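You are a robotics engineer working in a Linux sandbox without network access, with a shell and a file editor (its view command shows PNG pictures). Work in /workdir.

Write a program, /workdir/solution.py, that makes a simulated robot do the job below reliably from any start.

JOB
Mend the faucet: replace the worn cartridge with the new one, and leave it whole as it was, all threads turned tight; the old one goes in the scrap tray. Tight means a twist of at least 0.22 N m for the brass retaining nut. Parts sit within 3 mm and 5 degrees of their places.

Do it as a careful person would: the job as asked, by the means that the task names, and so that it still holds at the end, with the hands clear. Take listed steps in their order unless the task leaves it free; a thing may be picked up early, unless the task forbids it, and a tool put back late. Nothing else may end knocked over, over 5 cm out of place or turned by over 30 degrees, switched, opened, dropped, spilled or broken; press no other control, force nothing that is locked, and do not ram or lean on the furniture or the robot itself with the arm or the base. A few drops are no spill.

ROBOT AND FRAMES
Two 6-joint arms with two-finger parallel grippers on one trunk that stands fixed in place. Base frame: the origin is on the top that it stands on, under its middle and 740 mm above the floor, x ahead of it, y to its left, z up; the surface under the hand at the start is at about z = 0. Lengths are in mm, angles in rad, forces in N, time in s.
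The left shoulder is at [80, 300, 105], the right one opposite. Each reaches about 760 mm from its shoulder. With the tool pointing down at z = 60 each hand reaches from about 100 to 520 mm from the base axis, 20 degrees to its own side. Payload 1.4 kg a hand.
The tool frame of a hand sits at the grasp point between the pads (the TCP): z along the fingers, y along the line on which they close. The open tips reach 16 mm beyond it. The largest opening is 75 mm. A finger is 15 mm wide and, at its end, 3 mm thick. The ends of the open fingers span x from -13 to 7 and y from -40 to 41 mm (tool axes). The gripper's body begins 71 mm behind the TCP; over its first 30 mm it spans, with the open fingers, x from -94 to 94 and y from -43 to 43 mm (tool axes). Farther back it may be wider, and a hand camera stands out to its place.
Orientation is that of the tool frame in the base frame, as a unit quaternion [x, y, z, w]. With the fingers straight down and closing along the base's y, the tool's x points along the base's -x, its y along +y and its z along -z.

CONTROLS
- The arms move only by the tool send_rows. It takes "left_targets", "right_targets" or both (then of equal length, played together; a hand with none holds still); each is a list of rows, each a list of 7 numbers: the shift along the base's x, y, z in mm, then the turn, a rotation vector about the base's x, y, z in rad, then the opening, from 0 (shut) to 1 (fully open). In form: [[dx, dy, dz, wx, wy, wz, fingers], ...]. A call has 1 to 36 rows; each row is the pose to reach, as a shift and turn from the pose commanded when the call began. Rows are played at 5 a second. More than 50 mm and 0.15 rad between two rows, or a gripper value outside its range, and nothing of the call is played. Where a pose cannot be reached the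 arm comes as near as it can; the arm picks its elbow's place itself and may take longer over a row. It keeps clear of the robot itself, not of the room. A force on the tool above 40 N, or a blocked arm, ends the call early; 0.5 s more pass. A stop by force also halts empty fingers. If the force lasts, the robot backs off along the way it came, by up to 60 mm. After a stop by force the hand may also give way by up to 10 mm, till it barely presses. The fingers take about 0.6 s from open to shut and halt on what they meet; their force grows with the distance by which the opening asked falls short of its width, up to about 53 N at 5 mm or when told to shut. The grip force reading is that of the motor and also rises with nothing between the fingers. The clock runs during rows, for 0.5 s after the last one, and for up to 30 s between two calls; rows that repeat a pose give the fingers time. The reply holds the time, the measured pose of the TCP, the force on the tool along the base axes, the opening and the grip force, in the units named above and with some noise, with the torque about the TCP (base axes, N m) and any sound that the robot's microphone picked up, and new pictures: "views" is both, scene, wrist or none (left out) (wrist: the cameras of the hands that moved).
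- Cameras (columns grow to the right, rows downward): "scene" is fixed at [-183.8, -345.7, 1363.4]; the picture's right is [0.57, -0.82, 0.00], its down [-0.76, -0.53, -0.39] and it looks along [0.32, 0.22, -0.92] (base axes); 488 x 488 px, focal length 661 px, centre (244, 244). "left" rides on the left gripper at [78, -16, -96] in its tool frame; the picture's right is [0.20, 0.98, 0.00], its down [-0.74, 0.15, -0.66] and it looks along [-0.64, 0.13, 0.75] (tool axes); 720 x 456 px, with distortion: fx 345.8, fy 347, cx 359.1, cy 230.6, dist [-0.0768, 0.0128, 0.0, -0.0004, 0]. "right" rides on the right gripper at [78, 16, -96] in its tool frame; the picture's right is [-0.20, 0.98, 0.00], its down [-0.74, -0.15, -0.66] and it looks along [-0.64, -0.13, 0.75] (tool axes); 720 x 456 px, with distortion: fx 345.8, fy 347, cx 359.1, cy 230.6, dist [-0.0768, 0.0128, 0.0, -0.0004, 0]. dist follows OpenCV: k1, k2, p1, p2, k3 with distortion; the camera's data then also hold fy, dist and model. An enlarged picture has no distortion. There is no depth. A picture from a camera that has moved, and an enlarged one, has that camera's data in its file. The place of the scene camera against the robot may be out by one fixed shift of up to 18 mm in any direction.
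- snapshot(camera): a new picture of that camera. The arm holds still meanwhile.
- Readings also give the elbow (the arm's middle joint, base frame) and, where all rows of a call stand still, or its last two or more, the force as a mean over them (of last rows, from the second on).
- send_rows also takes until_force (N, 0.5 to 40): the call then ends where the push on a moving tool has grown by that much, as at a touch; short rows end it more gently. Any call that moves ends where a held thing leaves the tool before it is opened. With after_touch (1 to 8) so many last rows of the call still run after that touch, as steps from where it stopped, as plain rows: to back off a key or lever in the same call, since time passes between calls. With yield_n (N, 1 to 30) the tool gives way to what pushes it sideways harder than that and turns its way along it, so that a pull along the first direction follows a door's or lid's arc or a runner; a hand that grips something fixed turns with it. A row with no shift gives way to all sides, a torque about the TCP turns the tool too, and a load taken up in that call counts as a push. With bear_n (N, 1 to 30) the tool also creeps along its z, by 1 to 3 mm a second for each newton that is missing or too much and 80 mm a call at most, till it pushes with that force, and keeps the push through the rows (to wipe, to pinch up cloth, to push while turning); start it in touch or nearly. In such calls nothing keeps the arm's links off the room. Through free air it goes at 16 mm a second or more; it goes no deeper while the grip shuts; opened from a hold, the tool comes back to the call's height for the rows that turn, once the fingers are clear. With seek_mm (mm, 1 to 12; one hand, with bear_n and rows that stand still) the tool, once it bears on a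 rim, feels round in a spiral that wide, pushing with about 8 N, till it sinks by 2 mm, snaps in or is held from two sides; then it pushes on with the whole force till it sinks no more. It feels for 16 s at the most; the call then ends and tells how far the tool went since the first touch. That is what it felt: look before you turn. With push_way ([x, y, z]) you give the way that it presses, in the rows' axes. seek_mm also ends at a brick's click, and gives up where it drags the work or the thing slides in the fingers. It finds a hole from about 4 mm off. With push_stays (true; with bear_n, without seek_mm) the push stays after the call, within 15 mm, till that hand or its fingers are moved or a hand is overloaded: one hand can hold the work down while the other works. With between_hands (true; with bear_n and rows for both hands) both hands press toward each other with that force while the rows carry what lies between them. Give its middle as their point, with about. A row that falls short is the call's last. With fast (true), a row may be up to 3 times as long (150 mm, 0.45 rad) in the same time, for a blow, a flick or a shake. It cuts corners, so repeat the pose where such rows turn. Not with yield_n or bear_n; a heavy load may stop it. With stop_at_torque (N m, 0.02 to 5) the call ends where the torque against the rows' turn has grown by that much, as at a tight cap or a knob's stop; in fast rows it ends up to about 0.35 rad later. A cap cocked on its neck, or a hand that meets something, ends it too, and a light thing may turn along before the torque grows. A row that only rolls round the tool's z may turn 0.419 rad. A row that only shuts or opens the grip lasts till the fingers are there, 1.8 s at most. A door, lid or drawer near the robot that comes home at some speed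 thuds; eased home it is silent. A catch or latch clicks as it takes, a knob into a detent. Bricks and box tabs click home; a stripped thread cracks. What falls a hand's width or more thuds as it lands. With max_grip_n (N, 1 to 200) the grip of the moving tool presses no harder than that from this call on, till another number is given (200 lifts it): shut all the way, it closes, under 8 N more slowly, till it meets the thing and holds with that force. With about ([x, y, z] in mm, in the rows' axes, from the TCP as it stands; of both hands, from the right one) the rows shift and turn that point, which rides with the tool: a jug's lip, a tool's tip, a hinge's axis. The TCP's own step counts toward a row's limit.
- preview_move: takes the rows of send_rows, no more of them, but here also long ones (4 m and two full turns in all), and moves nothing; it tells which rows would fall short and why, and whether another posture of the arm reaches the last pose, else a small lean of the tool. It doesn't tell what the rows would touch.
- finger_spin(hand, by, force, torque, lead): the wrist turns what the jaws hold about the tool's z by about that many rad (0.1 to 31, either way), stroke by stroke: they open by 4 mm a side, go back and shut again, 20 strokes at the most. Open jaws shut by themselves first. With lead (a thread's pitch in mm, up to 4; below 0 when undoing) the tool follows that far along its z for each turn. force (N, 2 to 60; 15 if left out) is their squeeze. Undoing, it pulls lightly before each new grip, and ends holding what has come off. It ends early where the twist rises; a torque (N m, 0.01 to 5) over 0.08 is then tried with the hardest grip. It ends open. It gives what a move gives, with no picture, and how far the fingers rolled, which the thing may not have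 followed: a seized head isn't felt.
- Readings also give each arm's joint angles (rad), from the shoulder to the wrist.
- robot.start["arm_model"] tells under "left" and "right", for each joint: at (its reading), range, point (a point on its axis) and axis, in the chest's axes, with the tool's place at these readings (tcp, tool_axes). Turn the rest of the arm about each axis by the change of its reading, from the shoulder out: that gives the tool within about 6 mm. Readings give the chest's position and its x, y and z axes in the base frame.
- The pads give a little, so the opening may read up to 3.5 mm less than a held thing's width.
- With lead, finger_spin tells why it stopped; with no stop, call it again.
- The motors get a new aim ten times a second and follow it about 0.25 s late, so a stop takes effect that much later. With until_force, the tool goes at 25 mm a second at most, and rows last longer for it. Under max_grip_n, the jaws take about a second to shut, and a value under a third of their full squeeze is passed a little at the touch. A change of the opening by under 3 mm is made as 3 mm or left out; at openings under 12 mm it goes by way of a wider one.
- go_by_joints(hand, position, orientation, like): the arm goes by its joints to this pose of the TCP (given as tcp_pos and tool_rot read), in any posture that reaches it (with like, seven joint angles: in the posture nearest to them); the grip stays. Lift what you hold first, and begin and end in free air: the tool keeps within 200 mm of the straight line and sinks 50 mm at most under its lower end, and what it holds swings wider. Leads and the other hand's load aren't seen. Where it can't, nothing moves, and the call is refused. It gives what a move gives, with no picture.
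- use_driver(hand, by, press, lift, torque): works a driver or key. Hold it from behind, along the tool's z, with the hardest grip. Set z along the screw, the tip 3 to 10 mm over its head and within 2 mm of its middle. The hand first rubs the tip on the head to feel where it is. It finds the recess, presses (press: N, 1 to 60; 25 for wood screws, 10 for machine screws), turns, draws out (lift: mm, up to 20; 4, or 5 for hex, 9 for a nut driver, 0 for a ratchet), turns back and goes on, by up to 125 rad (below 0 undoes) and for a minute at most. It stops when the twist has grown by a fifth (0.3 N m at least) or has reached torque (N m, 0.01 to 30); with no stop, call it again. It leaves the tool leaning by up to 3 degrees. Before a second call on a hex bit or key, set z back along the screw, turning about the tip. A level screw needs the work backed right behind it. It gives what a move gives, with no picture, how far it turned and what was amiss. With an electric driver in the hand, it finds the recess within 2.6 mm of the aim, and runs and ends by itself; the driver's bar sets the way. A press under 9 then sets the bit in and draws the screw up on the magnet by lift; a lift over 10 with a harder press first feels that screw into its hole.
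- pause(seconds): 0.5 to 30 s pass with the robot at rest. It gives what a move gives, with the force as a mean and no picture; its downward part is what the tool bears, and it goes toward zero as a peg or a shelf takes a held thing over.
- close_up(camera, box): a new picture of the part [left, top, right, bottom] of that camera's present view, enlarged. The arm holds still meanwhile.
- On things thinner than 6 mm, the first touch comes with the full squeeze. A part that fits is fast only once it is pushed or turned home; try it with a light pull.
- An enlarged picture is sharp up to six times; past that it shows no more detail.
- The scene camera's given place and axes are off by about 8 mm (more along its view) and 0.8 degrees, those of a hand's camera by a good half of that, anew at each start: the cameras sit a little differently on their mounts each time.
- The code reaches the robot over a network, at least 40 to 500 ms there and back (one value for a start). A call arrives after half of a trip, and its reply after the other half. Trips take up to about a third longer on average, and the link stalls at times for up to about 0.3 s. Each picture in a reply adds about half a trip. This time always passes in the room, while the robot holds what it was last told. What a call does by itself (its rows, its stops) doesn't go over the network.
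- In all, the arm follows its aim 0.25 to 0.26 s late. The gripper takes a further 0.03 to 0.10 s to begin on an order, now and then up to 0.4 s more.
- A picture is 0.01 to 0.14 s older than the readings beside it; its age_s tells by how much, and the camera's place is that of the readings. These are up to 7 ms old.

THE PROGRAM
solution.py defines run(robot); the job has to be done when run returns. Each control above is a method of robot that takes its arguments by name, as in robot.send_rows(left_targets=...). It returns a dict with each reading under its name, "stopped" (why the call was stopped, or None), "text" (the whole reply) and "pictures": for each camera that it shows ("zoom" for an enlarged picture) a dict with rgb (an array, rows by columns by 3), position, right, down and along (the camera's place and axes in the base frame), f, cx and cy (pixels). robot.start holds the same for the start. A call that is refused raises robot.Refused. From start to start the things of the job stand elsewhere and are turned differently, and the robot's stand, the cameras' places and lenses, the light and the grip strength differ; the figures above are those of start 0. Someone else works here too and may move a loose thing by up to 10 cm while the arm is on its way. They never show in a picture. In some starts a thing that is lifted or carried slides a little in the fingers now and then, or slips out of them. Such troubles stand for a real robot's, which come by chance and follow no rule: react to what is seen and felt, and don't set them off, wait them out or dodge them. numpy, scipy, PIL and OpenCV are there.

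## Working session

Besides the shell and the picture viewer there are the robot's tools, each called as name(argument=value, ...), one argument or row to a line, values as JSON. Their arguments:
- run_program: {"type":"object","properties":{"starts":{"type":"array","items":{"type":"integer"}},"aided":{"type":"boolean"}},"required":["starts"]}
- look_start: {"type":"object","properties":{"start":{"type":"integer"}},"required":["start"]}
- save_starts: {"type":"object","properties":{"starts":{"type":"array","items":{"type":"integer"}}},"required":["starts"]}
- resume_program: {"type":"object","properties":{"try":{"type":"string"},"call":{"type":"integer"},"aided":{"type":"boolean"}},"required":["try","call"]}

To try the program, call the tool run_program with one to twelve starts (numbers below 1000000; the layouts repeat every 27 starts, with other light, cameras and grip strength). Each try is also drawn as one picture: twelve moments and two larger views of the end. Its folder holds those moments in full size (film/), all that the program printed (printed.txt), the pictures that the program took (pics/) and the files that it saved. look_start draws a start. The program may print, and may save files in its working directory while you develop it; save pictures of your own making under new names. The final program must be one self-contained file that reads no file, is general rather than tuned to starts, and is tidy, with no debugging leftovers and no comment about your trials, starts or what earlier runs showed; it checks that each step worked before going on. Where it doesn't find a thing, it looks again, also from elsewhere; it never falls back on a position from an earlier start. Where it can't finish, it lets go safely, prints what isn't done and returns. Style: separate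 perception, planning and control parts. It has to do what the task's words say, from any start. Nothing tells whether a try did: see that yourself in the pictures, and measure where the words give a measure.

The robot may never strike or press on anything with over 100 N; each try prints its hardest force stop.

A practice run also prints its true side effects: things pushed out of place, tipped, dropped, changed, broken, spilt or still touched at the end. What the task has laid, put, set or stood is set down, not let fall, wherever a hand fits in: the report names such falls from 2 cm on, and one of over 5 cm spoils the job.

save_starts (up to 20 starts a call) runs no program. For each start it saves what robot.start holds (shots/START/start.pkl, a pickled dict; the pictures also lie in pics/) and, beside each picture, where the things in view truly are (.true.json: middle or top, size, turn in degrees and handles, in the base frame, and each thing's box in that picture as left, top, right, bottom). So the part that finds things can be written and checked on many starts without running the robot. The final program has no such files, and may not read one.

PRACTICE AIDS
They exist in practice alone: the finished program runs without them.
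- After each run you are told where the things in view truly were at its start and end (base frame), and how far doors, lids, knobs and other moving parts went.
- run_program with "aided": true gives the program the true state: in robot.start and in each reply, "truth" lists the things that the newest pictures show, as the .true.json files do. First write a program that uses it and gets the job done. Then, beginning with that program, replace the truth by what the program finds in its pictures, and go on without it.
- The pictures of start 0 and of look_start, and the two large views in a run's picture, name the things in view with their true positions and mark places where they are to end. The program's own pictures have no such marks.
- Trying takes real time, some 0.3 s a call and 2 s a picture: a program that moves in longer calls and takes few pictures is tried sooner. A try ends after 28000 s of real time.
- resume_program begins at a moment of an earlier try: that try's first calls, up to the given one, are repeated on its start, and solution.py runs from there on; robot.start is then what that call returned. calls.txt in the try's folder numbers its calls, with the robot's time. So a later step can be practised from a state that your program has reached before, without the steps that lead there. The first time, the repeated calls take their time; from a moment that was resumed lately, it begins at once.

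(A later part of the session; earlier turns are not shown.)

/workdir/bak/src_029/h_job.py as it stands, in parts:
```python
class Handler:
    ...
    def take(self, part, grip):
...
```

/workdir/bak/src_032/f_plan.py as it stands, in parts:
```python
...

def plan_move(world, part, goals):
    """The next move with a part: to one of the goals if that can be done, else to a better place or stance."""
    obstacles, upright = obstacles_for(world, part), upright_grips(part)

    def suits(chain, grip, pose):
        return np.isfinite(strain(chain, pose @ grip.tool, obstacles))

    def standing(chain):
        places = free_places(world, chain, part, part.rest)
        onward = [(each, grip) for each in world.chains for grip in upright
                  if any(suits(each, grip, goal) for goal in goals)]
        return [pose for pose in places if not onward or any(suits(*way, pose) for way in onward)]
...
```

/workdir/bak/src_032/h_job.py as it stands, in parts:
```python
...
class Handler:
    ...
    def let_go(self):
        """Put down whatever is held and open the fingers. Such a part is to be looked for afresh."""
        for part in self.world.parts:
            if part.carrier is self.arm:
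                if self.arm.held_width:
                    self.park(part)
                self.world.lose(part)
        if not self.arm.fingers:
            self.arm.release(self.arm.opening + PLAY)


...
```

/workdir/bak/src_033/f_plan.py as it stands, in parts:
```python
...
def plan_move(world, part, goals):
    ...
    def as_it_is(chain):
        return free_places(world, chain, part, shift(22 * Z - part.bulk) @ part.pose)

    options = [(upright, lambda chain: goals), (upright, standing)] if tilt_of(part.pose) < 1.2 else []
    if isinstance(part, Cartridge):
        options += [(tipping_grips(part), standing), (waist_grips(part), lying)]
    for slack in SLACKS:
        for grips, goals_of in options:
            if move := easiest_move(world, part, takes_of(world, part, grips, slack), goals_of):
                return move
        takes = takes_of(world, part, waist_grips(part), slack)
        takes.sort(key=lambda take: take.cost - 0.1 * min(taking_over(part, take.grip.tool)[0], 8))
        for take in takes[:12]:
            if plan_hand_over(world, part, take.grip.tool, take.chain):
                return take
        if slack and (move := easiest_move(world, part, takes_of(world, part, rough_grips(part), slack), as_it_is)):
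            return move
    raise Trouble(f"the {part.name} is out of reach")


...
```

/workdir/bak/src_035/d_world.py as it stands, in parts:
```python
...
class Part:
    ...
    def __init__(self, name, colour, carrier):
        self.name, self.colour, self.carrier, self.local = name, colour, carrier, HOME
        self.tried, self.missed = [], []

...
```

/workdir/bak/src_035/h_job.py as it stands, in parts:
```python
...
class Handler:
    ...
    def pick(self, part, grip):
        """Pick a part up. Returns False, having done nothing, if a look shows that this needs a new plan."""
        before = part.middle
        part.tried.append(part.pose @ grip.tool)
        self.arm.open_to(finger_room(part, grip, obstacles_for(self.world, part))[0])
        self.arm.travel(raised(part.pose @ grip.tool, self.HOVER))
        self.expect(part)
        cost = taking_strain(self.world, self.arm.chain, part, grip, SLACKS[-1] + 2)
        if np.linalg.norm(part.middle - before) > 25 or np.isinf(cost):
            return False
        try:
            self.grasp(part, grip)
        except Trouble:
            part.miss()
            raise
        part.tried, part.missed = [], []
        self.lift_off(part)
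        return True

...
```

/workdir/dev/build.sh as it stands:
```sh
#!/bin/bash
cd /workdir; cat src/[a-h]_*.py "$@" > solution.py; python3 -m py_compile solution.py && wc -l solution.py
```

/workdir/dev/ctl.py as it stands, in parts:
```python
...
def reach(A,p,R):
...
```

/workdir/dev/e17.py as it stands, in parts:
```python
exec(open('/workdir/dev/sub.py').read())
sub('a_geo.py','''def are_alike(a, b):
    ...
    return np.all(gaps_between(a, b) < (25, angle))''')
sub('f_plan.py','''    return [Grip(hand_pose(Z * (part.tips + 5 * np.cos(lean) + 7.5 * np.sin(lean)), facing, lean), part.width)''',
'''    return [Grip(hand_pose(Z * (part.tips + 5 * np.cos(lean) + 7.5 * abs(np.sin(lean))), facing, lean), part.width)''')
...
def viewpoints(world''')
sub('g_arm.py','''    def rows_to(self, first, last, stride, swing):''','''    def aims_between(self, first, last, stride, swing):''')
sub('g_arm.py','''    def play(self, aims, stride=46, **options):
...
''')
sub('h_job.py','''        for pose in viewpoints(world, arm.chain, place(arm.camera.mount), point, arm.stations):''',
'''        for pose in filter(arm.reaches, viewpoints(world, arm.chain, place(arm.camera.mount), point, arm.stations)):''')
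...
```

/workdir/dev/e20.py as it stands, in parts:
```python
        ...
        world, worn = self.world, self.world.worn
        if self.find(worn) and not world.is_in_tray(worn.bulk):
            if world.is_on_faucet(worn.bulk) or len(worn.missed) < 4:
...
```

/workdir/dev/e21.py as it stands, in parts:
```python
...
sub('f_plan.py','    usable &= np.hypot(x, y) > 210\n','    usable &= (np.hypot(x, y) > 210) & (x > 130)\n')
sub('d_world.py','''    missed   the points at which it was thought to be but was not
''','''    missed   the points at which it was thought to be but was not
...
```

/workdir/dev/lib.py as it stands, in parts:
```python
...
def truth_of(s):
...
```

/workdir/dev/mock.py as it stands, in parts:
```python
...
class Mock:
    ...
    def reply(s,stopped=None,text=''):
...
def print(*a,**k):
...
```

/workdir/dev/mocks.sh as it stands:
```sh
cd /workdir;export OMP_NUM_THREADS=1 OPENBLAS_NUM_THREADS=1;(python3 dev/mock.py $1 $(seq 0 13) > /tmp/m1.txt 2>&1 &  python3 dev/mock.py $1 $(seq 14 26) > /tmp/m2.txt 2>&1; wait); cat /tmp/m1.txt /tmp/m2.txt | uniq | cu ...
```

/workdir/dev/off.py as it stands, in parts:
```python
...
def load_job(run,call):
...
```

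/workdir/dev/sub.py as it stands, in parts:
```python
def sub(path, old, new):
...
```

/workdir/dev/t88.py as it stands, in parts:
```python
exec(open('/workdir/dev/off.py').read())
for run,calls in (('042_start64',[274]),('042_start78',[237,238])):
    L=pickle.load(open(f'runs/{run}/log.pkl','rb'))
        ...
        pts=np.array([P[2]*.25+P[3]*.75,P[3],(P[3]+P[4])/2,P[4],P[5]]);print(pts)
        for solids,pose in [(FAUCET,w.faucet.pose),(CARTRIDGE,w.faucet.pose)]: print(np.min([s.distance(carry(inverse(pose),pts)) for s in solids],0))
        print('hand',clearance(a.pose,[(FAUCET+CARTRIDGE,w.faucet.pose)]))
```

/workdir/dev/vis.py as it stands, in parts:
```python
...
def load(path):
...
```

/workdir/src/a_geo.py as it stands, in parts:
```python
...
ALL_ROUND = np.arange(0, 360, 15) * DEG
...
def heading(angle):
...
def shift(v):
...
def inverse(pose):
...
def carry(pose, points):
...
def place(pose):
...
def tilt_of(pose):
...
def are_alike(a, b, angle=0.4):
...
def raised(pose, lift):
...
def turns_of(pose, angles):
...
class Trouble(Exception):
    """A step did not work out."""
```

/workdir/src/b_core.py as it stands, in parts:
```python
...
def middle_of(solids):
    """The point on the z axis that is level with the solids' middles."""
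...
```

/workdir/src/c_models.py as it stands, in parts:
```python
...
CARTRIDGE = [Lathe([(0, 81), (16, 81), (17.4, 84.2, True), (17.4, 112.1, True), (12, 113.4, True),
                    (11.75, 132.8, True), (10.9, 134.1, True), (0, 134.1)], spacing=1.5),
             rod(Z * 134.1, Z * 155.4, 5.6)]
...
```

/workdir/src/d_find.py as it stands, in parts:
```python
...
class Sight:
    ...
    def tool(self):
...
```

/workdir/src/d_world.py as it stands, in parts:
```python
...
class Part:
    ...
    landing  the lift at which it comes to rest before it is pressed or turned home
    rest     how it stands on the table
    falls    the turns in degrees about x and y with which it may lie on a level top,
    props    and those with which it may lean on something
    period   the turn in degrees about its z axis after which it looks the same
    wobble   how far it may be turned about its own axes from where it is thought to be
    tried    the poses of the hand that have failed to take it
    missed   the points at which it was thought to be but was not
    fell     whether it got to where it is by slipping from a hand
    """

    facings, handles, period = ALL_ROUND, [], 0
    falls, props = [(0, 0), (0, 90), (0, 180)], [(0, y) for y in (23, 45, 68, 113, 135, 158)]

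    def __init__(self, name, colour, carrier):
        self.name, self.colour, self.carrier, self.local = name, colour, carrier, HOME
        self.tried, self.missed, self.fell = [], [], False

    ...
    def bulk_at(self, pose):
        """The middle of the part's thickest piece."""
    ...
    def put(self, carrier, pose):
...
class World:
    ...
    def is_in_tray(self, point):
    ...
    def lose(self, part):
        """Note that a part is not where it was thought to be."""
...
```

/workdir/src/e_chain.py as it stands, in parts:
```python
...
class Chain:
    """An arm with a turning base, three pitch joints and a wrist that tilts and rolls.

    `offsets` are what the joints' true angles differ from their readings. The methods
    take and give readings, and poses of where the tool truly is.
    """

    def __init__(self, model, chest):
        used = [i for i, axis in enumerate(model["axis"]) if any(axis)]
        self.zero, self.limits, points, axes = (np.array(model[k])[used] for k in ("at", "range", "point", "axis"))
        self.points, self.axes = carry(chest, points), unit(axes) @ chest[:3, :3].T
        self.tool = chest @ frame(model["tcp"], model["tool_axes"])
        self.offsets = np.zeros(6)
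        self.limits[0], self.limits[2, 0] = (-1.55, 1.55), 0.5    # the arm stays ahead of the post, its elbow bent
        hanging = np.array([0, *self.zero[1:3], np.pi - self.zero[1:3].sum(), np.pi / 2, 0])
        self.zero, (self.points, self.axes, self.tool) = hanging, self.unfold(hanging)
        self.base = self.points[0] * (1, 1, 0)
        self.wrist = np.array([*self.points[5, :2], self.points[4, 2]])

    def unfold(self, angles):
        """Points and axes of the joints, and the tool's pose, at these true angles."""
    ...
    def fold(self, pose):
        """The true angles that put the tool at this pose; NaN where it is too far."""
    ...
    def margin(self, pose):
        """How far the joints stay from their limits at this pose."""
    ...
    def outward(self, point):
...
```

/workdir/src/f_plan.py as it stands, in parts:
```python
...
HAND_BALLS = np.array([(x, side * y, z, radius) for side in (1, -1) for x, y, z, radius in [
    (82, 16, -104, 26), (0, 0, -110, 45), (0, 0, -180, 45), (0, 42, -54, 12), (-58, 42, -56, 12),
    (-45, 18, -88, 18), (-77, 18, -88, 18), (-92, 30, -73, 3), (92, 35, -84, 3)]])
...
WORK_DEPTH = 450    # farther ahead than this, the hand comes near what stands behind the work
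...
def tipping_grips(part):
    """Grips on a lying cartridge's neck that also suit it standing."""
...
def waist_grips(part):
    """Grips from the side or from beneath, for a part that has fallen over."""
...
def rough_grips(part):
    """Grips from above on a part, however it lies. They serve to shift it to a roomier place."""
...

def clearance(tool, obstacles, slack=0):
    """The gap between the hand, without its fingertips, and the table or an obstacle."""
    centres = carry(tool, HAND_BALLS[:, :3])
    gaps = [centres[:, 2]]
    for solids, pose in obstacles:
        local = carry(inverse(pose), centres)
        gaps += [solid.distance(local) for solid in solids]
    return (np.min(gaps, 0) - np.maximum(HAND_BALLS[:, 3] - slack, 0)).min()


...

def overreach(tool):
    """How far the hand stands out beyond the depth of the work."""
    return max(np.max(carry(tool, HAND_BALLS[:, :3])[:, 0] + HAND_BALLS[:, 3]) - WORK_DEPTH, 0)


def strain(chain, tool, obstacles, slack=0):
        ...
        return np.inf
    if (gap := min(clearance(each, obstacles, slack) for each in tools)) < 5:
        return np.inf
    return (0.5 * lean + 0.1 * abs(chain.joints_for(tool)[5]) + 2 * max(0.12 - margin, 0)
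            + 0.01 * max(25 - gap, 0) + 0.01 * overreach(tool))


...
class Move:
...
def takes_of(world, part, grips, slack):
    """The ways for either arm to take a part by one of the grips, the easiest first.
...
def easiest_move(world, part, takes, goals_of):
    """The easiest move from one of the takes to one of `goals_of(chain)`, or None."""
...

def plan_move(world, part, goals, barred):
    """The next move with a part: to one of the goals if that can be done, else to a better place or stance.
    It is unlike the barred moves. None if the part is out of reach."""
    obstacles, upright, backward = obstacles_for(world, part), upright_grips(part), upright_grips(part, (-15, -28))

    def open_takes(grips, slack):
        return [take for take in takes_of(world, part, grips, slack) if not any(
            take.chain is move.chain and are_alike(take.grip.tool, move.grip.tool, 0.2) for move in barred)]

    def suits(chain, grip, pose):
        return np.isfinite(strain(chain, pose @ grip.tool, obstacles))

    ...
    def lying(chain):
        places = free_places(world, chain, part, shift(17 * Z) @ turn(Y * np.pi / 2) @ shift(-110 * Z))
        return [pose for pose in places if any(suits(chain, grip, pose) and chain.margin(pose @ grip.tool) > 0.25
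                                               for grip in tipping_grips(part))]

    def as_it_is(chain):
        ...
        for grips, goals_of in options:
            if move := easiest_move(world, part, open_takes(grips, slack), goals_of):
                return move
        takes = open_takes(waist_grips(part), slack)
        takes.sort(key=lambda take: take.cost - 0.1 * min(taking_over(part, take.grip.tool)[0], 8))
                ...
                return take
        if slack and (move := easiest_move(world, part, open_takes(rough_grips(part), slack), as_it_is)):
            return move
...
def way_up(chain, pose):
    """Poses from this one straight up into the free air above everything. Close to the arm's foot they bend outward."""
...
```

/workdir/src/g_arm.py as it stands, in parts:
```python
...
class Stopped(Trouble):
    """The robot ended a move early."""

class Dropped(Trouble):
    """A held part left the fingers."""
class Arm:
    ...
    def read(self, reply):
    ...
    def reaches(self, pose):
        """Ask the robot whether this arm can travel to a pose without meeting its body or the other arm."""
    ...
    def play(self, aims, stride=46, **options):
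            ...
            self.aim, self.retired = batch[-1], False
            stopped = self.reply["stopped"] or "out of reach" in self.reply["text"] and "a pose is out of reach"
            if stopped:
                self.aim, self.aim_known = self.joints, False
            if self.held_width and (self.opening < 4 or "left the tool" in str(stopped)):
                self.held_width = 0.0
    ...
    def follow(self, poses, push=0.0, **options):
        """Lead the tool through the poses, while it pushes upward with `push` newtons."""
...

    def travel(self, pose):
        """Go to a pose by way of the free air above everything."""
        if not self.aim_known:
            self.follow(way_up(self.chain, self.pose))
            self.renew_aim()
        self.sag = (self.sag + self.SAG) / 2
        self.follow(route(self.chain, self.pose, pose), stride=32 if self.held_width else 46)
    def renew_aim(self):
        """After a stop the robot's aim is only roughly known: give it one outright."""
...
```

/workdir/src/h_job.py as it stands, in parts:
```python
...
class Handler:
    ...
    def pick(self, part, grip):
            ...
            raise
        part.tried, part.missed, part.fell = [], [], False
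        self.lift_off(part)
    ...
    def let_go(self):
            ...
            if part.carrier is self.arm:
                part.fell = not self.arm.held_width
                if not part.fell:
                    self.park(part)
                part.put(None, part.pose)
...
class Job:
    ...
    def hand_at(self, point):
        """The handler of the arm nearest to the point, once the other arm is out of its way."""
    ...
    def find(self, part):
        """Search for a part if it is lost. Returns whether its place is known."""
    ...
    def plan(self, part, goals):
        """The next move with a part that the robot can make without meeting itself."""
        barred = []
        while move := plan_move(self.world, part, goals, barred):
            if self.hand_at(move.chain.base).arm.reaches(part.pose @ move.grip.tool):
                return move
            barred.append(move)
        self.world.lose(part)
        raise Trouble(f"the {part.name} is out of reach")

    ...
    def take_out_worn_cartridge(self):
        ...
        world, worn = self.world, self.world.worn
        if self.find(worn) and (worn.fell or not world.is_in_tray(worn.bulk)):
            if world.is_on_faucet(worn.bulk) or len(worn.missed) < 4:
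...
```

```bash
cd /workdir && cat > /tmp/g.py <<'E'
exec(open('/workdir/dev/lib.py').read())
for s in (24,0,1,5,10):
    T=truth_of(s)
    for k,t in T.items():
        if k!='F' and (s==24 or 'leaflet' in k): print(s,k,{a:b for a,b in t.items() if a not in('name','box')})
E
python3 /tmp/g.py; ls pics shots/24/pics
```

```text
24 old kitchen faucet {'centre': [222.0, -89.0, 64.0], 'size': [245.0, 180.0, 127.0], 'yaw': -90.0, 'tilt': 0, 'foot_top_z': [0.0, 127.0]}
24 new cartridge {'centre': [368.0, -309.0, 38.0], 'size': [34.0, 34.0, 79.0], 'yaw': 40.0, 'tilt': 10, 'foot_top_z': [-4.0, 80.0]}
24 chrome dome {'centre': [182.0, -162.0, 129.0], 'size': [50.0, 50.0, 28.0], 'yaw': -90.0, 'tilt': 0, 'foot_top_z': [115.0, 143.0]}
24 faucet lever {'centre': [148.0, -162.0, 155.0], 'size': [36.0, 103.0, 23.0], 'yaw': -90.0, 'tilt': 0, 'foot_top_z': [144.0, 167.0]}
24 faucet scrap {'top': [298.0, 219.0, 4.0], 'size': [104.0, 144.0], 'yaw': -51.0}
24 scrap tray {'centre': [298.0, 219.0, 15.0], 'size': [110.0, 150.0, 30.0], 'yaw': -51.0, 'tilt': 0, 'foot_top_z': [0.0, 30.0]}
24 spare part board {'centre': [258.0, -385.0, 8.0], 'size': [90.0, 90.0, 15.0], 'yaw': -101.0, 'tilt': 0, 'foot_top_z': [0.0, 15.0]}
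24 leaflet {'centre': [543.0, -64.0, 133.0], 'size': [420.0, 193.0, 265.0], 'yaw': -89.0, 'tilt': 0, 'foot_top_z': [0.0, 265.0]}
24 work light cord {'centre': [819.0, -436.0, 52.0], 'corners': [[702.0, -546.0, -170.0], [702.0, -546.0, -170.0], [943.0, -330.0, 290.0], [943.0, -330.0, 290.0]], 'top_z': 297.0}
0 leaflet {'centre': [551.0, 87.0, 133.0], 'size': [420.0, 193.0, 265.0], 'yaw': -89.0, 'tilt': 0, 'foot_top_z': [0.0, 265.0]}
1 leaflet {'centre': [554.0, 85.0, 133.0], 'size': [420.0, 193.0, 265.0], 'yaw': -91.0, 'tilt': 0, 'foot_top_z': [0.0, 265.0]}
5 leaflet {'centre': [547.0, 118.0, 133.0], 'size': [420.0, 193.0, 265.0], 'yaw': -87.0, 'tilt': 0, 'foot_top_z': [0.0, 265.0]}
10 leaflet {'centre': [547.0, 48.0, 133.0], 'size': [420.0, 193.0, 265.0], 'yaw': -92.0, 'tilt': 0, 'foot_top_z': [0.0, 265.0]}
pics:

shots/24/pics:
000_left.json
000_left.png
000_left.true.json
000_right.json
000_right.png
000_right.true.json
000_scene.json
000_scene.png
000_scene.true.json
```

```bash
cd /workdir && cat > /tmp/e.py <<'E'
exec(open('/workdir/dev/sub.py').read())
# 1. no 'fell'
sub('d_world.py','    fell     whether it got to where it is by slipping from a hand\n','')
sub('d_world.py','self.tried, self.missed, self.fell = [], [], False','self.tried, self.missed = [], []')
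sub('h_job.py','part.tried, part.missed, part.fell = [], [], False','part.tried, part.missed = [], []')
sub('h_job.py','''                part.fell = not self.arm.held_width
                if not part.fell:
''','''                if self.arm.held_width:
''')
sub('h_job.py','''        if self.find(worn) and (worn.fell or not world.is_in_tray(worn.bulk)):''','''        if self.find(worn) and not world.is_in_tray(worn.bulk):''')
# 2. lasting bars
sub('e_chain.py','''    take and give readings, and poses of where the tool truly is.
''','''    take and give readings, and poses of where the tool truly is. `barred` are poses
    that the robot has refused, as it would meet itself there.
''')
sub('e_chain.py','self.offsets = np.zeros(6)','self.offsets, self.barred = np.zeros(6), []')
sub('f_plan.py','''def plan_move(world, part, goals, barred):
    """The next move with a part: to one of the goals if that can be done, else to a better place or stance.
    It is unlike the barred moves. None if the part is out of reach."""
''','''def plan_move(world, part, goals):
    """The next move with a part: to one of the goals if that can be done, else to a better place or stance.
    None if the part is out of reach."""
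''')
sub('f_plan.py','''    def open_takes(grips, slack):
        return [take for take in takes_of(world, part, grips, slack) if not any(
            take.chain is move.chain and are_alike(take.grip.tool, move.grip.tool, 0.2) for move in barred)]

''','')
sub('f_plan.py','easiest_move(world, part, open_takes(grips, slack), goals_of)','easiest_move(world, part, takes_of(world, part, grips, slack), goals_of)')
sub('f_plan.py','takes = open_takes(waist_grips(part), slack)','takes = takes_of(world, part, waist_grips(part), slack)')
sub('f_plan.py','easiest_move(world, part, open_takes(rough_grips(part), slack), as_it_is)','easiest_move(world, part, takes_of(world, part, rough_grips(part), slack), as_it_is)')
sub('f_plan.py','''        return [pose for pose in places if any(suits(chain, grip, pose) and chain.margin(pose @ grip.tool) > 0.25
                                               for grip in tipping_grips(part))]
''','''        return [pose for pose in places if any(is_handy(chain, pose @ grip.tool) and suits(chain, grip, pose)
                                               for grip in tipping_grips(part))]
''')
sub('h_job.py','''        barred = []
        while move := plan_move(self.world, part, goals, barred):
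            if self.hand_at(move.chain.base).arm.reaches(part.pose @ move.grip.tool):
                return move
            barred.append(move)
        self.world.lose(part)
''','''        while move := plan_move(self.world, part, goals):
            if self.hand_at(move.chain.base).arm.reaches(tool := part.pose @ move.grip.tool):
                return move
            move.chain.barred.append(tool)
        for arm in self.arms:
            arm.chain.barred.clear()
        self.world.lose(part)
''')
# 4. wrist motors
sub('f_plan.py','''def clearance(tool, obstacles, slack=0):
    """The gap between the hand, without its fingertips, and the table or an obstacle."""
    centres = carry(tool, HAND_BALLS[:, :3])
''','''def arm_balls(chain, tool):
    """The hand's balls, with those round the motors of the wrist where they hang low."""
    motors = [point for point in chain.unfold(chain.fold(tool))[0][3:5] if point[2] < 205]
    return np.array([*HAND_BALLS, *((*carry(inverse(tool), point), 38) for point in motors)])


def clearance(tool, obstacles, slack=0, balls=HAND_BALLS):
    """The gap between the hand, without its fingertips, and the table or an obstacle."""
    centres = carry(tool, balls[:, :3])
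''')
sub('f_plan.py','np.maximum(HAND_BALLS[:, 3] - slack, 0)).min()','np.maximum(balls[:, 3] - slack, 0)).min()')
sub('f_plan.py','''def overreach(tool):
    """How far the hand stands out beyond the depth of the work."""
    return max(np.max(carry(tool, HAND_BALLS[:, :3])[:, 0] + HAND_BALLS[:, 3]) - WORK_DEPTH, 0)
''','''def is_handy(chain, tool):
    """Whether the arm is at ease in this pose, with the hand well away from its foot."""
    out = np.linalg.norm((carry(tool, HAND_BALLS[:, :3]) - chain.base)[:, :2], axis=1) - HAND_BALLS[:, 3]
    return out.min() > 105 and chain.margin(tool) > 0.25


def overreach(tool, balls=HAND_BALLS):
    """How far the hand stands out beyond the depth of the work."""
    return max(np.max(carry(tool, balls[:, :3])[:, 0] + balls[:, 3]) - WORK_DEPTH, 0)
''')
sub('f_plan.py','''    if (gap := min(clearance(each, obstacles, slack) for each in tools)) < 5:
        return np.inf
''','''    balls = arm_balls(chain, tool)
    gap = min(clearance(each, obstacles, slack, balls) for each in tools)
    if gap < 5 or any(are_alike(tool, each, 0.2) for each in chain.barred):
        return np.inf
''')
sub('f_plan.py','0.01 * max(25 - gap, 0) + 0.01 * overreach(tool))','0.01 * max(25 - gap, 0) + 0.01 * overreach(tool, balls))')
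# 3. getting clear
sub('g_arm.py','''class Dropped(Trouble):''','''class Barred(Stopped):
    """The robot kept an arm from a pose, as it would meet itself or cannot reach so far."""


class Dropped(Trouble):''')
sub('g_arm.py','''            stopped = self.reply["stopped"] or "out of reach" in self.reply["text"] and "a pose is out of reach"
            if stopped:
                self.aim, self.aim_known = self.joints, False
''','''            stopped, barred = self.reply["stopped"], "out of reach" in self.reply["text"]
            if stopped or barred:
                self.aim, self.aim_known = self.joints, False
''')
sub('g_arm.py','''            if stopped:
                raise Stopped(stopped)
''','''            if stopped or barred:
                raise Stopped(stopped) if stopped else Barred("a pose is out of reach")
''')
sub('g_arm.py','''            self.follow(way_up(self.chain, self.pose))
            self.renew_aim()
''','''            self.rise()
            self.renew_aim()
''')
sub('g_arm.py','''    def travel(self, pose):''','''    def rise(self):
        """Go up into the free air. Where the robot's own body is in the way, go outward first."""
        for out in (0, 12, 24, 36):
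            pose = shift(out * (heading(self.chain.outward(place(self.pose))) + 0.5 * Z)) @ self.pose
            with suppress(Barred):
                return self.follow(way_up(self.chain, pose))
        raise Trouble("the arm does not get up")

    def travel(self, pose):''')
E
python3 /tmp/e.py && echo '{}' > dev/cfg.json && bash dev/build.sh && python3 dev/lint.py; cat dev/off.py; grep -v "fit \|settle\|stroke\|shut\|roll\|slide\|travel\|  see " runs/042_start60/log.txt | cut -c1-170 | sed -n 20,70p
```

```text
2220 solution.py
unused run
unused local edges {'eye'}
2220 lines; longest 120
"""offline helpers: rebuild a Job from a run's state dump"""
exec(open('/workdir/dev/lib.py').read())
class FakeRobot:
    def __init__(s,st): s.start=st
def load_job(run,call):
    states=sorted((int(f.split('_')[-1][:-4]),f) for f in glob.glob(f'/workdir/runs/{run}/state_*.pkl'))
    n,path=[e for e in states if e[0]<=call][-1]
    S=pickle.load(open(path,'rb'));stations=pickle.load(open(f'/workdir/runs/{run}/stations.pkl','rb'))
    job=Job(FakeRobot(dict(start(0),**S['start'])));w=job.world
    for a,s,st in zip(job.arms,S['arms'],stations):
        a.chain.offsets=s.pop('offsets');vars(a.camera).update(s.pop('cam'));vars(a).update(s)
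        a.stations=[Sight(a.camera,p,o) for p,o in st]
    vars(w.faucet).update(S['faucet']);w.table.taken,w.tray=S['taken'],S['tray']
    for p,(i,l) in zip(w.parts,S['parts']): p.carrier,p.local=[w.faucet,w.table,*job.arms,None][i],l
    return job
def sight_at(job,P,L,n,loaded=False):
    side='left' if 'left' in P[n] else 'right';arm=job.arms[side=='left']
    r=[c[2] for c in L['calls'] if c[0]<=n and side+'_opening' in c[2]][-1]
    s=Sight(arm.camera,picture(P[n]),r[side+'_opening'],loaded)
    if n+1 in P and 'zoom' in P[n+1]: s.pictures.append(View(picture(P[n+1])))
    return s
137 t=283   pick right dome lean 4 at [165 -61 129] tilt 0
145 t=304   lift_off take dome
146 t=307     ! send_rows heard: pop
146 t=307   set_down dome [336 -168 14]
158 t=324 Done: take the dome off.
161 t=329     gauge nut lift 0.4 yaw 0.3 T [156.0, -62.0, 122.0] yaw -115.0 tilt 0 z [111.0, 133.0]
205 t=430   lift_off take nut
206 t=432   set_down nut [348 -492 5]
218 t=454 Done: unscrew the nut.
220 t=459   pick left worn cartridge lean 12 at [165 -62 126] tilt 0
230 t=476   lift_off take worn cartridge
233 t=485     tray [260 236 0] [-4 0 0] [[251.0, 237.0, 15.0]]
234 t=489   TESTDROP worn cartridge [257 234 160]
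235 t=491     ! send_rows heard: thud
236 t=493 Trouble: a part was let slip.
238 t=496   search left worn cartridge
240 t=499     suspects [240 199 18] [221 169 18] T [221.0, 186.0, 29.0] yaw -35.0 tilt 76 z [-3.0, 60.0]
248 t=511     identify [244, 247] [240 199 18] 0.66 [228 180 33] tilt 76 T [221.0, 186.0, 29.0] yaw -35.0 tilt 76 z [-3.0, 60.0]
248 t=511     novelty 0.09
249 t=511   pick left worn cartridge lean 105 at [228 180 33] tilt 76
258 t=543   lift_off take worn cartridge
259 t=546   set_down worn cartridge [294 393 17]
271 t=563     ! preview_move left hand would fall short: row 10, 11 (row 10: the arm would meet the robot's body; short by 23.0 mm and 0.0 rad; another posture of the arm
271 t=563     BARRED left [271 386 25] [0.56 0.14 -0.82]
272 t=563   pick left worn cartridge lean 90 at [278 388 17] tilt 89
280 t=583   lift_off take worn cartridge
281 t=586   set_down worn cartridge [294 393 17]
293 t=601     ! preview_move left hand would fall short: row 10, 11 (row 10: the arm would meet the robot's body; short by 30.0 mm and 0.0 rad; another posture of the arm
293 t=601     BARRED left [270 386 25] [0.56 0.15 -0.81]
294 t=601   pick left worn cartridge lean 90 at [277 388 17] tilt 90
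302 t=620   lift_off take worn cartridge
303 t=622   set_down worn cartridge [294 393 17]
315 t=638     ! preview_move left hand would fall short: row 10, 11 (row 10: the arm would meet the robot's body; short by 34.0 mm and 0.0 rad; another posture of the arm
315 t=638     BARRED left [268 386 25] [0.56 0.15 -0.81]
316 t=638   pick left worn cartridge lean 90 at [275 387 17] tilt 90
323 t=653   lift_off take worn cartridge
324 t=656   set_down worn cartridge [294 393 17]
336 t=671     ! preview_move left hand would fall short: row 11, 12 (row 11: the arm would meet the robot's body; short by 32.0 mm and 0.0 rad; another posture of the arm
336 t=671     BARRED left [269 386 25] [0.56 0.15 -0.81]
337 t=671   pick left worn cartridge lean 90 at [276 388 16] tilt 90
345 t=690   lift_off take worn cartridge
346 t=693   set_down worn cartridge [294 393 17]
358 t=708     ! preview_move left hand would fall short: row 9, 10, 11 (row 9: the arm would meet the robot's body; short by 4.0 mm and 0.0 rad; another posture of the ar
358 t=708     BARRED left [267 385 25] [0.56 0.15 -0.81]
359 t=708   pick left worn cartridge lean 90 at [274 387 17] tilt 90
367 t=726   lift_off take worn cartridge
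368 t=729   set_down worn cartridge [294 393 17]
380 t=744     ! preview_move left hand would fall short: row 11, 12 (row 11: the arm would meet the robot's body; short by 32.0 mm and 0.0 rad; another posture of the arm
380 t=744     BARRED left [269 386 24] [0.56 0.15 -0.81]
381 t=744   pick left worn cartridge lean 90 at [276 388 16] tilt 90
388 t=760   lift_off take worn cartridge
```

```bash
cd /workdir && cat > /tmp/g.py <<'E'
exec(open('/workdir/dev/off.py').read())
job=load_job('042_start60',240);w=job.world;worn=w.worn
L=pickle.load(open('runs/042_start60/log.pkl','rb'))
fits=[f for f in L['fits'] if f['solids']=='CARTRIDGE']
pose=[f['out'][0] for f in fits if np.linalg.norm(carry(f['out'][0],middle_of(CARTRIDGE))-[228,180,33])<2][0]
worn.put(w.table,pose)
goals=turns_of(raised(w.tray,4)@worn.rest,ALL_ROUND)
for i in range(4):
    t=time.time();m=plan_move(w,worn,goals);tool=worn.pose@m.grip.tool
    out=np.linalg.norm((carry(tool,HAND_BALLS[:,:3])-m.chain.base)[:,:2],axis=1)-HAND_BALLS[:,3]
    print(round(time.time()-t,1),m.chain.base,round(m.cost,2),place(tool),tool[:3,2],'foot',out.min().round(),'->',worn.bulk_at(m.goal),tilt_of(m.goal))
    if any(m.goal is g for g in goals):break
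    worn.put(w.table,m.goal)
job=load_job('042_start78',236);w=job.world;worn=w.worn
print(worn.bulk,worn.carrier)
E
python3 /tmp/g.py;  grep -v "fit \|settle\|stroke\|shut\|roll\|slide\|travel\|  see " runs/042_start78/log.txt | cut -c1-170 | sed -n 20,40p
```

```text
0.4 [ 59.9 300.1   0. ] 0.85 [240.77 203.27  36.19] [-0.09 -0.22 -0.97] foot 150.0 -> [293.23 389.88  17.  ] 1.5707963267948966
1.6 [ 59.9 300.1   0. ] 1.1 [280.31 412.25  25.09] [ 0.29 -0.51 -0.81] foot 194.0 -> [292.   392.    30.55] 0.0
0.3 [ 59.9 300.1   0. ] 0.02 [292.  392.   62.5] [ 0.  0. -1.] foot 140.0 -> [260.   236.    34.55] 0.0
[168.72 312.98  54.94] None
168 t=304   lift_off take nut
169 t=306   set_down nut [276 -288 5]
180 t=321 Done: unscrew the nut.
182 t=325   pick left worn cartridge lean 25 at [179 -164 127] tilt 0
191 t=336   lift_off take worn cartridge
194 t=344     tray [284 220 0] [-4 0 0] [[298.0, 219.0, 15.0]]
196 t=350   TESTDROP worn cartridge [182 299 85]
198 t=353 Trouble: a part was let slip.
200 t=355   search left worn cartridge
202 t=361     suspects [159 309 18] [167 275 18] [133 283 18] [189 249 18] [155 241 18] T [175.0, 261.0, 18.0] yaw 27.0 tilt 90 z [-6.0, 41.0]
210 t=370     identify [206, 209] [159 309 18] 0.53 [155 279 42] tilt 9 T [175.0, 261.0, 18.0] yaw 27.0 tilt 90 z [-6.0, 41.0]
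210 t=370     novelty 0.00
218 t=388     identify [214, 217] [167 275 18] 0.77 [171 255 19] tilt 91 T [175.0, 261.0, 18.0] yaw 27.0 tilt 90 z [-6.0, 41.0]
218 t=388     novelty 0.10
220 t=395   pick right worn cartridge lean 54 at [171 255 19] tilt 91
231 t=414   lift_off take worn cartridge
232 t=417   set_down worn cartridge [372 -68 31]
237 t=428     ! send_rows the right forearm leant on something, up to 5 N
244 t=438   pick left worn cartridge lean 25 at [388 -72 64] tilt 7
254 t=453   lift_off take worn cartridge
257 t=460     tray [284 224 0] [0 4 0] [[298.0, 219.0, 15.0]]
```

```bash
cd /workdir && timeout 570 bash dev/mocks.sh 1 420 > /tmp/mock1.out; grep -c " OK " /tmp/mock1.out; grep -v " OK " /tmp/mock1.out | cut -c1-300; grep " OK " /tmp/mock1.out | cut -c1-40 | tr '\n' '|'
```

```text
27
   put the new cartridge in : Trouble: the new cartridge is not to be seen on the faucet.
   put the new cartridge in : Trouble: the new cartridge is not to be seen on the faucet.
   put the new cartridge in : Trouble: the new cartridge is not to be seen on the faucet.
   put the new cartridge in : Trouble: the new cartridge is not to be seen on the faucet.
   put the new cartridge in : Trouble: the new cartridge is not to be seen on the faucet.
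0 OK 22s t=1114 10.2 441 50 rl12 (243,-4|1 OK 15s t=933 6.7 404 92 ll12 (219,490)|2 OK 18s t=1023 4.5 418 -15 rl12 (306,-3|3 OK 18s t=1119 1.3 451 148 rn54 (272,-4|4 OK 16s t=977 20.8 449 142 rn90 (279,-4|5 OK 22s t=1099 5.2 405 67 rl12 (302,-35|6 OK 13s t=998 -0.8 407 135 rn90 (325,-2|7 OK 26s t=1157 -1.5 412 94 rn54 (204,-5|8 OK 15s t=952 18.4 405 36 ll12 (223,486|9 OK 16s t=1049 20.5 468 31 rn54 <new90@|10 OK 19s t=1094 -4.0 455 65 rn90 (251,-|11 OK 21s t=1147 0.1 446 35 rn105 (304,-|12 OK 17s t=1025 21.9 424 80 rl12 (306,-|13 OK 15s t=995 1.4 437 112 rl16 (227,-5|14 OK 19s t=1103 -3.0 406 134 rn54 (188,|15 OK 21s t=1120 12.1 448 206 rn54 (268,|16 OK 16s t=1110 4.3 441 82 rl12 (290,-3|17 OK 13s t=958 22.0 446 49 rl12 (282,-4|18 OK 14s t=1199 4.3 419 31 rl16 (265,-9|19 OK 17s t=1054 6.5 403 213 ll12 (377,2|20 OK 17s t=1071 4.6 390 33 rn90 (330,-1|21 OK 26s t=1104 -1.2 410 75 rl16 (198,-|22 OK 16s t=908 13.9 409 87 rl12 (290,-3|23 OK 11s t=843 9.1 385 172 rl16 (329,-2|24 OK 17s t=1050 9.6 472 34 rl16 (214,-4|25 OK 15s t=1054 7.1 447 111 rl16 (302,-|26 OK 18s t=1133 9.8 426 34 rl12 (282,-4|
```

```bash
cd /workdir && grep "^2 OK" /tmp/mock1.out | cut -c1-420; grep -B1 -A1 "not to be seen" /tmp/mock1.out | cut -c1-300 | head -20; timeout 570 bash dev/mocks.sh 200 420 > /tmp/mock200.out; grep -c " OK " /tmp/mock200.out; grep -v " OK " /tmp/mock200.out | cut -c1-400; grep " OK " /tmp/mock200.out | cut -d' ' -f1-7 | tr '\n' '|'
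```

```text
2 OK 18s t=1023 4.5 418 -15 rl12 (306,-331) rd8 <dome90@125,-18,0> ld75 rd0H (276,-428) (204,-492) <nut@260,-68,0> lw8 <worn90@213,-82,0> rw60 (151,-146) rw54 (152,-148) lw8 (267,437) rn8 <nut@265,-94,0> rn8 rd8 rl12
2 OK 18s t=1023 4.5 418 -15 rl12 (306,-331) rd8 <dome90@125,-18,0> ld75 rd0H (276,-428) (204,-492) <nut@260,-68,0> lw8 <worn90@213,-82,0> rw60 (151,-146) rw54 (152,-148) lw8 (267,437) rn8 <nut@265,-94,0> rn8 rd8 rl12
   put the new cartridge in : Trouble: the new cartridge is not to be seen on the faucet.
3 OK 18s t=1119 1.3 451 148 rn54 (272,-432) rl12 (203,-502) rd4 (240,-240) (296,-516) lw20 (339,250) <worn90@336,256,0> rn4 <new90@247,-429,0> rn90 (318,-437) rn54 (276,-428) rn4 <new90@209,-189,0> rn120 (367,-458) <new@355,-417,0> rn4 rn4 rd4 rl12
4 OK 16s t=977 20.8 449 142 rn90 (279,-422) rn54 (280,-420) <new90@285,-443,0> rn54 (280,-420) <new90@318,-401,0> rn54 (280,-420) rl12 (215,-490) rd4 (344,-492) (336,-188) lw16 (288,294) <worn90@313,343,0> <worn@303,320,0> rn4 rn4 rd4 rl12
   put the new cartridge in : Trouble: the new cartridge is not to be seen on the faucet.
5 OK 22s t=1099 5.2 405 67 rl12 (302,-350) rd8 (240,-140) (212,-388) lw12 (346,484) rn8 <new90@184,-63,0> rn120 (397,-334) <new90@174,-85,0> <new@167,-106,0> rn8 <new90@296,-72,0> rn90 (222,-234) ln54 (228,268) ln12 rn8 rd8 rl12
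6 OK 13s t=998 -0.8 407 135 rn90 (325,-202) ln54 (224,352) <new90@288,319,0> ln90 (265,362) ln54 (224,352) rl16 (302,-230) <lever@299,-232,0> rd4 (204,-532) (332,-152) lw12 (251,237) <worn90@249,244,0> ln12 rn4 rd4 <lever@259,-241,0> rl16
   put the new cartridge in : Trouble: the new cartridge is not to be seen on the faucet.
7 OK 26s t=1157 -1.5 412 94 rn54 (204,-504) rl12 (281,-562) rd4 (132,-564) <dome@140,-472,0> (272,-280) lw30 (287,254) rn8 <new90@233,-472,0> rn90 (218,-495) <new@204,-475,0> rn8 <new90@221,-260,0> rn79 (184,-560) rn90 (218,-495) rn54 (216,-496) rn8 rn8 rd4 rl12
--
12 OK 17s t=1025 21.9 424 80 rl12 (306,-331) <lever180@330,-250,0> rl150 ll0H (366,205) rd4 (308,-332) (276,-420) lw12 (277,324) <worn90@356,356,0> <worn@443,333,0> lw0 (277,324) rn8 rn8 <nut@281,-431,0> rn8 rd4 ll0 (250,435) ll25
   put the new cartridge in : Trouble: the new cartridge is not to be seen on the faucet.
13 OK 15s t=995 1.4 437 112 rl16 (227,-506) rd4 (340,-264) (240,-360) lw25 (372,187) <worn90@309,188,0> rn8 <new90@112,-103,0> rn105 (144,-582) rn54 (272,-292) <new90@208,-413,0> BAR <new@219,-427,0> rn4 rn8 rd4 rl16
   put the new cartridge in : Trouble: the new cartridge is not to be seen on the faucet.
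14 OK 19s t=1103 -3.0 406 134 rn54 (188,-120) rl16 (354,-117) ld8 (272,432) (204,504) lw8 <worn90@276,-63,0> lw54 (220,360) lw0 (349,313) <worn90@353,313,0> ln8 <new90@253,-66,0> <new@250,-74,0> ln8 ln8 ld8 rl16
26
   put the new cartridge in : Trouble: the new cartridge is not to be seen on the faucet.
   take the dome off :    nut gripped off flats 0.2060732494307581
   take the lever off : Trouble: the fingers missed the lever.
   take the worn cartridge out : Trouble: the worn cartridge is out of reach.
   see the worn cartridge in the tray : Trouble: the worn cartridge is out of reach.
   see the worn cartridge in the tray : Stopped: the worn cartridge is out of reach. Not done: see the worn cartridge in the tray.
22 FAIL 18s t=931 22.6 461 232 rl12 (290,-390) rd8 (236,-476) (332,-480) lw12 <worn90@115,190,0> rn8 rn8 rd8 rl12
   put the new cartridge in : Trouble: the new cartridge is not to be seen on the faucet.
0 OK 14s t=984 2.1 427 109|1 OK 13s t=789 14.4 404 176|2 OK 13s t=888 22.6 411 80|3 OK 15s t=946 9.4 427 78|4 OK 59s t=1021 20.8 449 142|5 OK 20s t=916 13.4 404 109|6 OK 50s t=1047 11.4 409 34|7 OK 44s t=1077 12.7 434 94|8 OK 16s t=938 18.8 439 42|9 OK 11s t=812 2.2 487 85|10 OK 17s t=970 19.0 455 34|11 OK 15s t=941 12.0 443 201|12 OK 11s t=802 22.3 420 210|13 OK 15s t=919 21.0 434 76|14 OK 43s t=1058 22.1 406 162|15 OK 15s t=998 7.7 450 92|16 OK 11s t=888 6.9 452 75|17 OK 16s t=912 6.1 446 50|18 OK 13s t=1049 13.6 403 197|19 OK 19s t=997 1.3 403 -6|20 OK 17s t=970 3.1 385 49|21 OK 21s t=1126 19.8 417 102|23 OK 13s t=957 4.7 427 75|24 OK 27s t=954 13.6 455 108|25 OK 57s t=910 24.0 441 163|26 OK 11s t=784 22.1 432 154|
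```

```bash
cd /workdir && bash dev/build.sh && python3 dev/lint.py && grep -n "open(\|pickle\|json\|/workdir\|truth" solution.py; rm -rf bak/src_043 && cp -r src bak/src_043 && cp solution.py bak/solution_043.py && diff bak/solution_037.py solution.py
```

```text
2220 solution.py
unused run
unused local edges {'eye'}
2220 lines; longest 120
101,102c101,102
< def are_alike(a, b):
<     return np.all(gaps_between(a, b) < (25, 0.4))
---
> def are_alike(a, b, angle=0.4):
>     return np.all(gaps_between(a, b) < (25, angle))
982c982,983
<     take and give readings, and poses of where the tool truly is.
---
>     take and give readings, and poses of where the tool truly is. `barred` are poses
>     that the robot has refused, as it would meet itself there.
990c991
<         self.offsets = np.zeros(6)
---
>         self.offsets, self.barred = np.zeros(6), []
1068c1069
< STATIONS = [(60, -90), *((azimuth, 90) for azimuth in range(60, -61, -20)), (-60, 110), (-55, -90)]
---
> STATIONS = [(80, -90), *((azimuth, 90) for azimuth in range(60, -61, -20)), (-60, 110), (-55, -90)]
1083c1084
<     return [Grip(hand_pose(Z * (part.tips + 5 * np.cos(lean) + 7.5 * np.sin(lean)), facing, lean), part.width)
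---
>     return [Grip(hand_pose(Z * (part.tips + 5 * np.cos(lean) + 7.5 * abs(np.sin(lean))), facing, lean), part.width)
1103c1104
<     for (hold, widest), facing, lean in itertools.product(holds, ALL_ROUND, (0, 0.25, 0.5)):
---
>     for (hold, widest), facing, lean in itertools.product(holds, ALL_ROUND, (0, 0.25, 0.5, -0.25, -0.5, -0.7)):
1118c1119,1125
< def clearance(tool, obstacles, slack=0):
---
> def arm_balls(chain, tool):
>     """The hand's balls, with those round the motors of the wrist where they hang low."""
>     motors = [point for point in chain.unfold(chain.fold(tool))[0][3:5] if point[2] < 205]
>     return np.array([*HAND_BALLS, *((*carry(inverse(tool), point), 38) for point in motors)])
> 
> 
> def clearance(tool, obstacles, slack=0, balls=HAND_BALLS):
1120c1127
<     centres = carry(tool, HAND_BALLS[:, :3])
---
>     centres = carry(tool, balls[:, :3])
1125c1132
<     return (np.min(gaps, 0) - np.maximum(HAND_BALLS[:, 3] - slack, 0)).min()
---
>     return (np.min(gaps, 0) - np.maximum(balls[:, 3] - slack, 0)).min()
1140c1147,1153
< def overreach(tool):
---
> def is_handy(chain, tool):
>     """Whether the arm is at ease in this pose, with the hand well away from its foot."""
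>     out = np.linalg.norm((carry(tool, HAND_BALLS[:, :3]) - chain.base)[:, :2], axis=1) - HAND_BALLS[:, 3]
>     return out.min() > 105 and chain.margin(tool) > 0.25
> 
> 
> def overreach(tool, balls=HAND_BALLS):
1142c1155
<     return max(np.max(carry(tool, HAND_BALLS[:, :3])[:, 0] + HAND_BALLS[:, 3]) - WORK_DEPTH, 0)
---
>     return max(np.max(carry(tool, balls[:, :3])[:, 0] + balls[:, 3]) - WORK_DEPTH, 0)
1150c1163,1165
<     if (gap := min(clearance(each, obstacles, slack) for each in tools)) < 5:
---
>     balls = arm_balls(chain, tool)
>     gap = min(clearance(each, obstacles, slack, balls) for each in tools)
>     if gap < 5 or any(are_alike(tool, each, 0.2) for each in chain.barred):
1153c1168
<             + 0.01 * max(25 - gap, 0) + 0.01 * overreach(tool))
---
>             + 0.01 * max(25 - gap, 0) + 0.01 * overreach(tool, balls))
1189c1204
<     usable &= np.hypot(x, y) > 210
---
>     usable &= (np.hypot(x, y) > 210) & (x > 130)
1243c1258
<     obstacles, upright = obstacles_for(world, part), upright_grips(part)
---
>     obstacles, upright, backward = obstacles_for(world, part), upright_grips(part), upright_grips(part, (-15, -28))
1256c1271
<         return [pose for pose in places if any(suits(chain, grip, pose) and chain.margin(pose @ grip.tool) > 0.25
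---
>         return [pose for pose in places if any(is_handy(chain, pose @ grip.tool) and suits(chain, grip, pose)
1262c1277,1279
<     options = [(upright, lambda chain: goals), (upright, standing)] if tilt_of(part.pose) < 1.2 else []
---
>     options = []
>     if tilt_of(part.pose) < 1.2:
>         options += [(upright, lambda chain: goals), (upright, standing), (backward, standing)]
1330,1333c1347,1352
< def way_up(pose):
<     """Poses from this one straight up into the free air above everything."""
<     rise = max(TRAVEL_HEIGHT - pose[2, 3], 0)
<     return [raised(pose, lift) for lift in np.linspace(0, rise, int(np.ceil(rise / 35)) + 1)]
---
> def way_up(chain, pose):
>     """Poses from this one straight up into the free air above everything. Close to the arm's foot they bend outward."""
>     rise, out = max(TRAVEL_HEIGHT - pose[2, 3], 0), (place(pose) - chain.base) * (1, 1, 0)
>     away = unit(out) * max(165 - np.linalg.norm(out), 0)
>     shares = np.linspace(0, 1, int(np.ceil(rise / 35)) + 1)
>     return [shift(Z * rise * share + away * share ** 2) @ pose for share in shares]
1345c1364
<     low = [way_up(pose)[-1] for pose in way(*corners or ends)[1:-1] if pose[2, 3] < TRAVEL_HEIGHT - 6]
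---
>     low = [way_up(chain, pose)[-1] for pose in way(*corners or ends)[1:-1] if pose[2, 3] < TRAVEL_HEIGHT - 6]
1349,1350c1368,1375
< def viewpoints(world, chain, eye, point, stations):
<     """Two poses from which a camera at `eye` on the hand sees a point from different sides.
---
> def route(chain, start, goal):
>     """Poses that lead from one pose to another by way of the free air above everything."""
>     up, down = way_up(chain, start), way_up(chain, goal)[::-1]
>     return up[1:] + way_across(chain, up[-1], down[0]) + down
> 
> 
> def viewpoints(world, chain, eye, point, stations, reaches):
>     """Two poses that the arm `reaches`, from which a camera at `eye` on the hand sees a point from different sides.
1367,1368c1392,1394
<     if not poses:
<         return []
---
>     def cheapest(prices, otherwise=None):
>         return next((poses[i] for i in np.argsort(prices)[:30] if reaches(poses[i])), otherwise)
> 
1370c1396,1397
<     first = poses[costs.argmin()]
---
>     if (first := cheapest(costs)) is None:
>         return []
1373c1400
<     return [first, poses[np.argmin(costs - 2 * np.array(apart))]]
---
>     return [first, cheapest(costs - 2 * np.array(apart), first)]
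1388a1416,1419
> class Barred(Stopped):
>     """The robot kept an arm from a pose, as it would meet itself or cannot reach so far."""
> 
> 
1431c1462
<     def rows_to(self, first, last, stride, swing):
---
>     def aims_between(self, first, last, stride, swing):
1439a1471,1492
>     def aims_through(self, aims, stride, swing):
>         aims = np.clip(aims, self.chain.limits[:, 0] + 0.004, self.chain.limits[:, 1] - 0.004)
>         return [aim for a, b in zip([self.aim, *aims], aims) for aim in self.aims_between(a, b, stride, swing)]
> 
>     def rows_for(self, aims):
>         origin = self.chain.unfold(self.aim)[2]
>         return [[*difference(self.chain.unfold(aim)[2], origin).tolist(), self.fingers] for aim in aims]
> 
>     def reaches(self, pose):
>         """Ask the robot whether this arm can travel to a pose without meeting its body or the other arm."""
>         try:
>             poses = [self.chain.within_reach(each, PAD) for each in route(self.chain, self.pose, pose)]
>             rows = np.array(self.rows_for(self.aims_through([*map(self.chain.joints_for, poses)], 100, 0.4)))
>         except Trouble:
>             return False
>         for before, vector in zip(rows[:, 3:6], rows[1:, 3:6]):
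>             if np.linalg.norm(vector - before) > np.pi:     # a long row turns the way that its vector runs
>                 vector -= 2 * np.pi * unit(vector)
>         with suppress(self.robot.Refused):
>             return "would meet" not in self.robot.preview_move(**{f"{self.side}_targets": rows.tolist()})["text"]
>         return True
> 
1442,1444c1495
<         swing = 0.42 if options.get("fast") else 0.14
<         aims = np.clip(aims, self.chain.limits[:, 0] + 0.004, self.chain.limits[:, 1] - 0.004)
<         aims = [aim for a, b in zip([self.aim, *aims], aims) for aim in self.rows_to(a, b, stride, swing)]
---
>         aims = self.aims_through(aims, stride, 0.42 if options.get("fast") else 0.14)
1446,1448c1497,1498
<             batch, origin = aims[first:first + 36], self.chain.unfold(self.aim)[2]
<             rows = [[*difference(self.chain.unfold(aim)[2], origin).tolist(), self.fingers] for aim in batch]
<             self.read(self.robot.send_rows(**{f"{self.side}_targets": rows}, views="none", **options))
---
>             batch = aims[first:first + 36]
>             self.read(self.robot.send_rows(**{f"{self.side}_targets": self.rows_for(batch)}, views="none", **options))
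1451,1452c1501,1502
<             stopped = self.reply["stopped"] or "out of reach" in self.reply["text"] and "a pose is out of reach"
<             if stopped:
---
>             stopped, barred = self.reply["stopped"], "out of reach" in self.reply["text"]
>             if stopped or barred:
1457,1458c1507,1508
<             if stopped:
<                 raise Stopped(stopped)
---
>             if stopped or barred:
>                 raise Stopped(stopped) if stopped else Barred("a pose is out of reach")
1488a1539,1546
>     def rise(self):
>         """Go up into the free air. Where the robot's own body is in the way, go outward first."""
>         for out in (0, 12, 24, 36):
>             pose = shift(out * (heading(self.chain.outward(place(self.pose))) + 0.5 * Z)) @ self.pose
>             with suppress(Barred):
>                 return self.follow(way_up(self.chain, pose))
>         raise Trouble("the arm does not get up")
> 
1492c1550
<             self.follow(way_up(self.pose))
---
>             self.rise()
1494,1495c1552,1553
<         up, down, self.sag = way_up(self.pose), way_up(pose)[::-1], (self.sag + self.SAG) / 2
<         self.follow(up[1:] + way_across(self.chain, up[-1], down[0]) + down, stride=32 if self.held_width else 46)
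---
>         self.sag = (self.sag + self.SAG) / 2
>         self.follow(route(self.chain, self.pose, pose), stride=32 if self.held_width else 46)
1637c1695
<         for pose in viewpoints(world, arm.chain, place(arm.camera.mount), point, arm.stations):
---
>         for pose in viewpoints(world, arm.chain, place(arm.camera.mount), point, arm.stations, arm.reaches):
1924c1982
<     MOST_TRIES = 7
---
>     MOST_TRIES = 10
1964a2023,2033
>     def plan(self, part, goals):
>         """The next move with a part that the robot can make without meeting itself."""
>         while move := plan_move(self.world, part, goals):
>             if self.hand_at(move.chain.base).arm.reaches(tool := part.pose @ move.grip.tool):
>                 return move
>             move.chain.barred.append(tool)
>         for arm in self.arms:
>             arm.chain.barred.clear()
>         self.world.lose(part)
>         raise Trouble(f"the {part.name} is out of reach")
> 
1968,1970c2037
<         if not (move := plan_move(self.world, part, goals)):
<             self.world.lose(part)
<             raise Trouble(f"the {part.name} is out of reach")
---
>         move = self.plan(part, goals)
1972d2038
<         other.arm.retire()
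2032,2034c2098,2102
<         """Should it get lost on its way, the repair goes on and it is seen to at the end."""
<         if self.find(self.world.worn) and not self.world.is_in_tray(self.world.worn.bulk):
<             self.scrap_worn_cartridge()
---
>         """Should it get lost or out of reach on its way, the repair goes on and it is seen to at the end."""
>         world, worn = self.world, self.world.worn
>         if self.find(worn) and not world.is_in_tray(worn.bulk):
>             if world.is_on_faucet(worn.bulk) or len(worn.missed) < 4:
>                 self.scrap_worn_cartridge()
```

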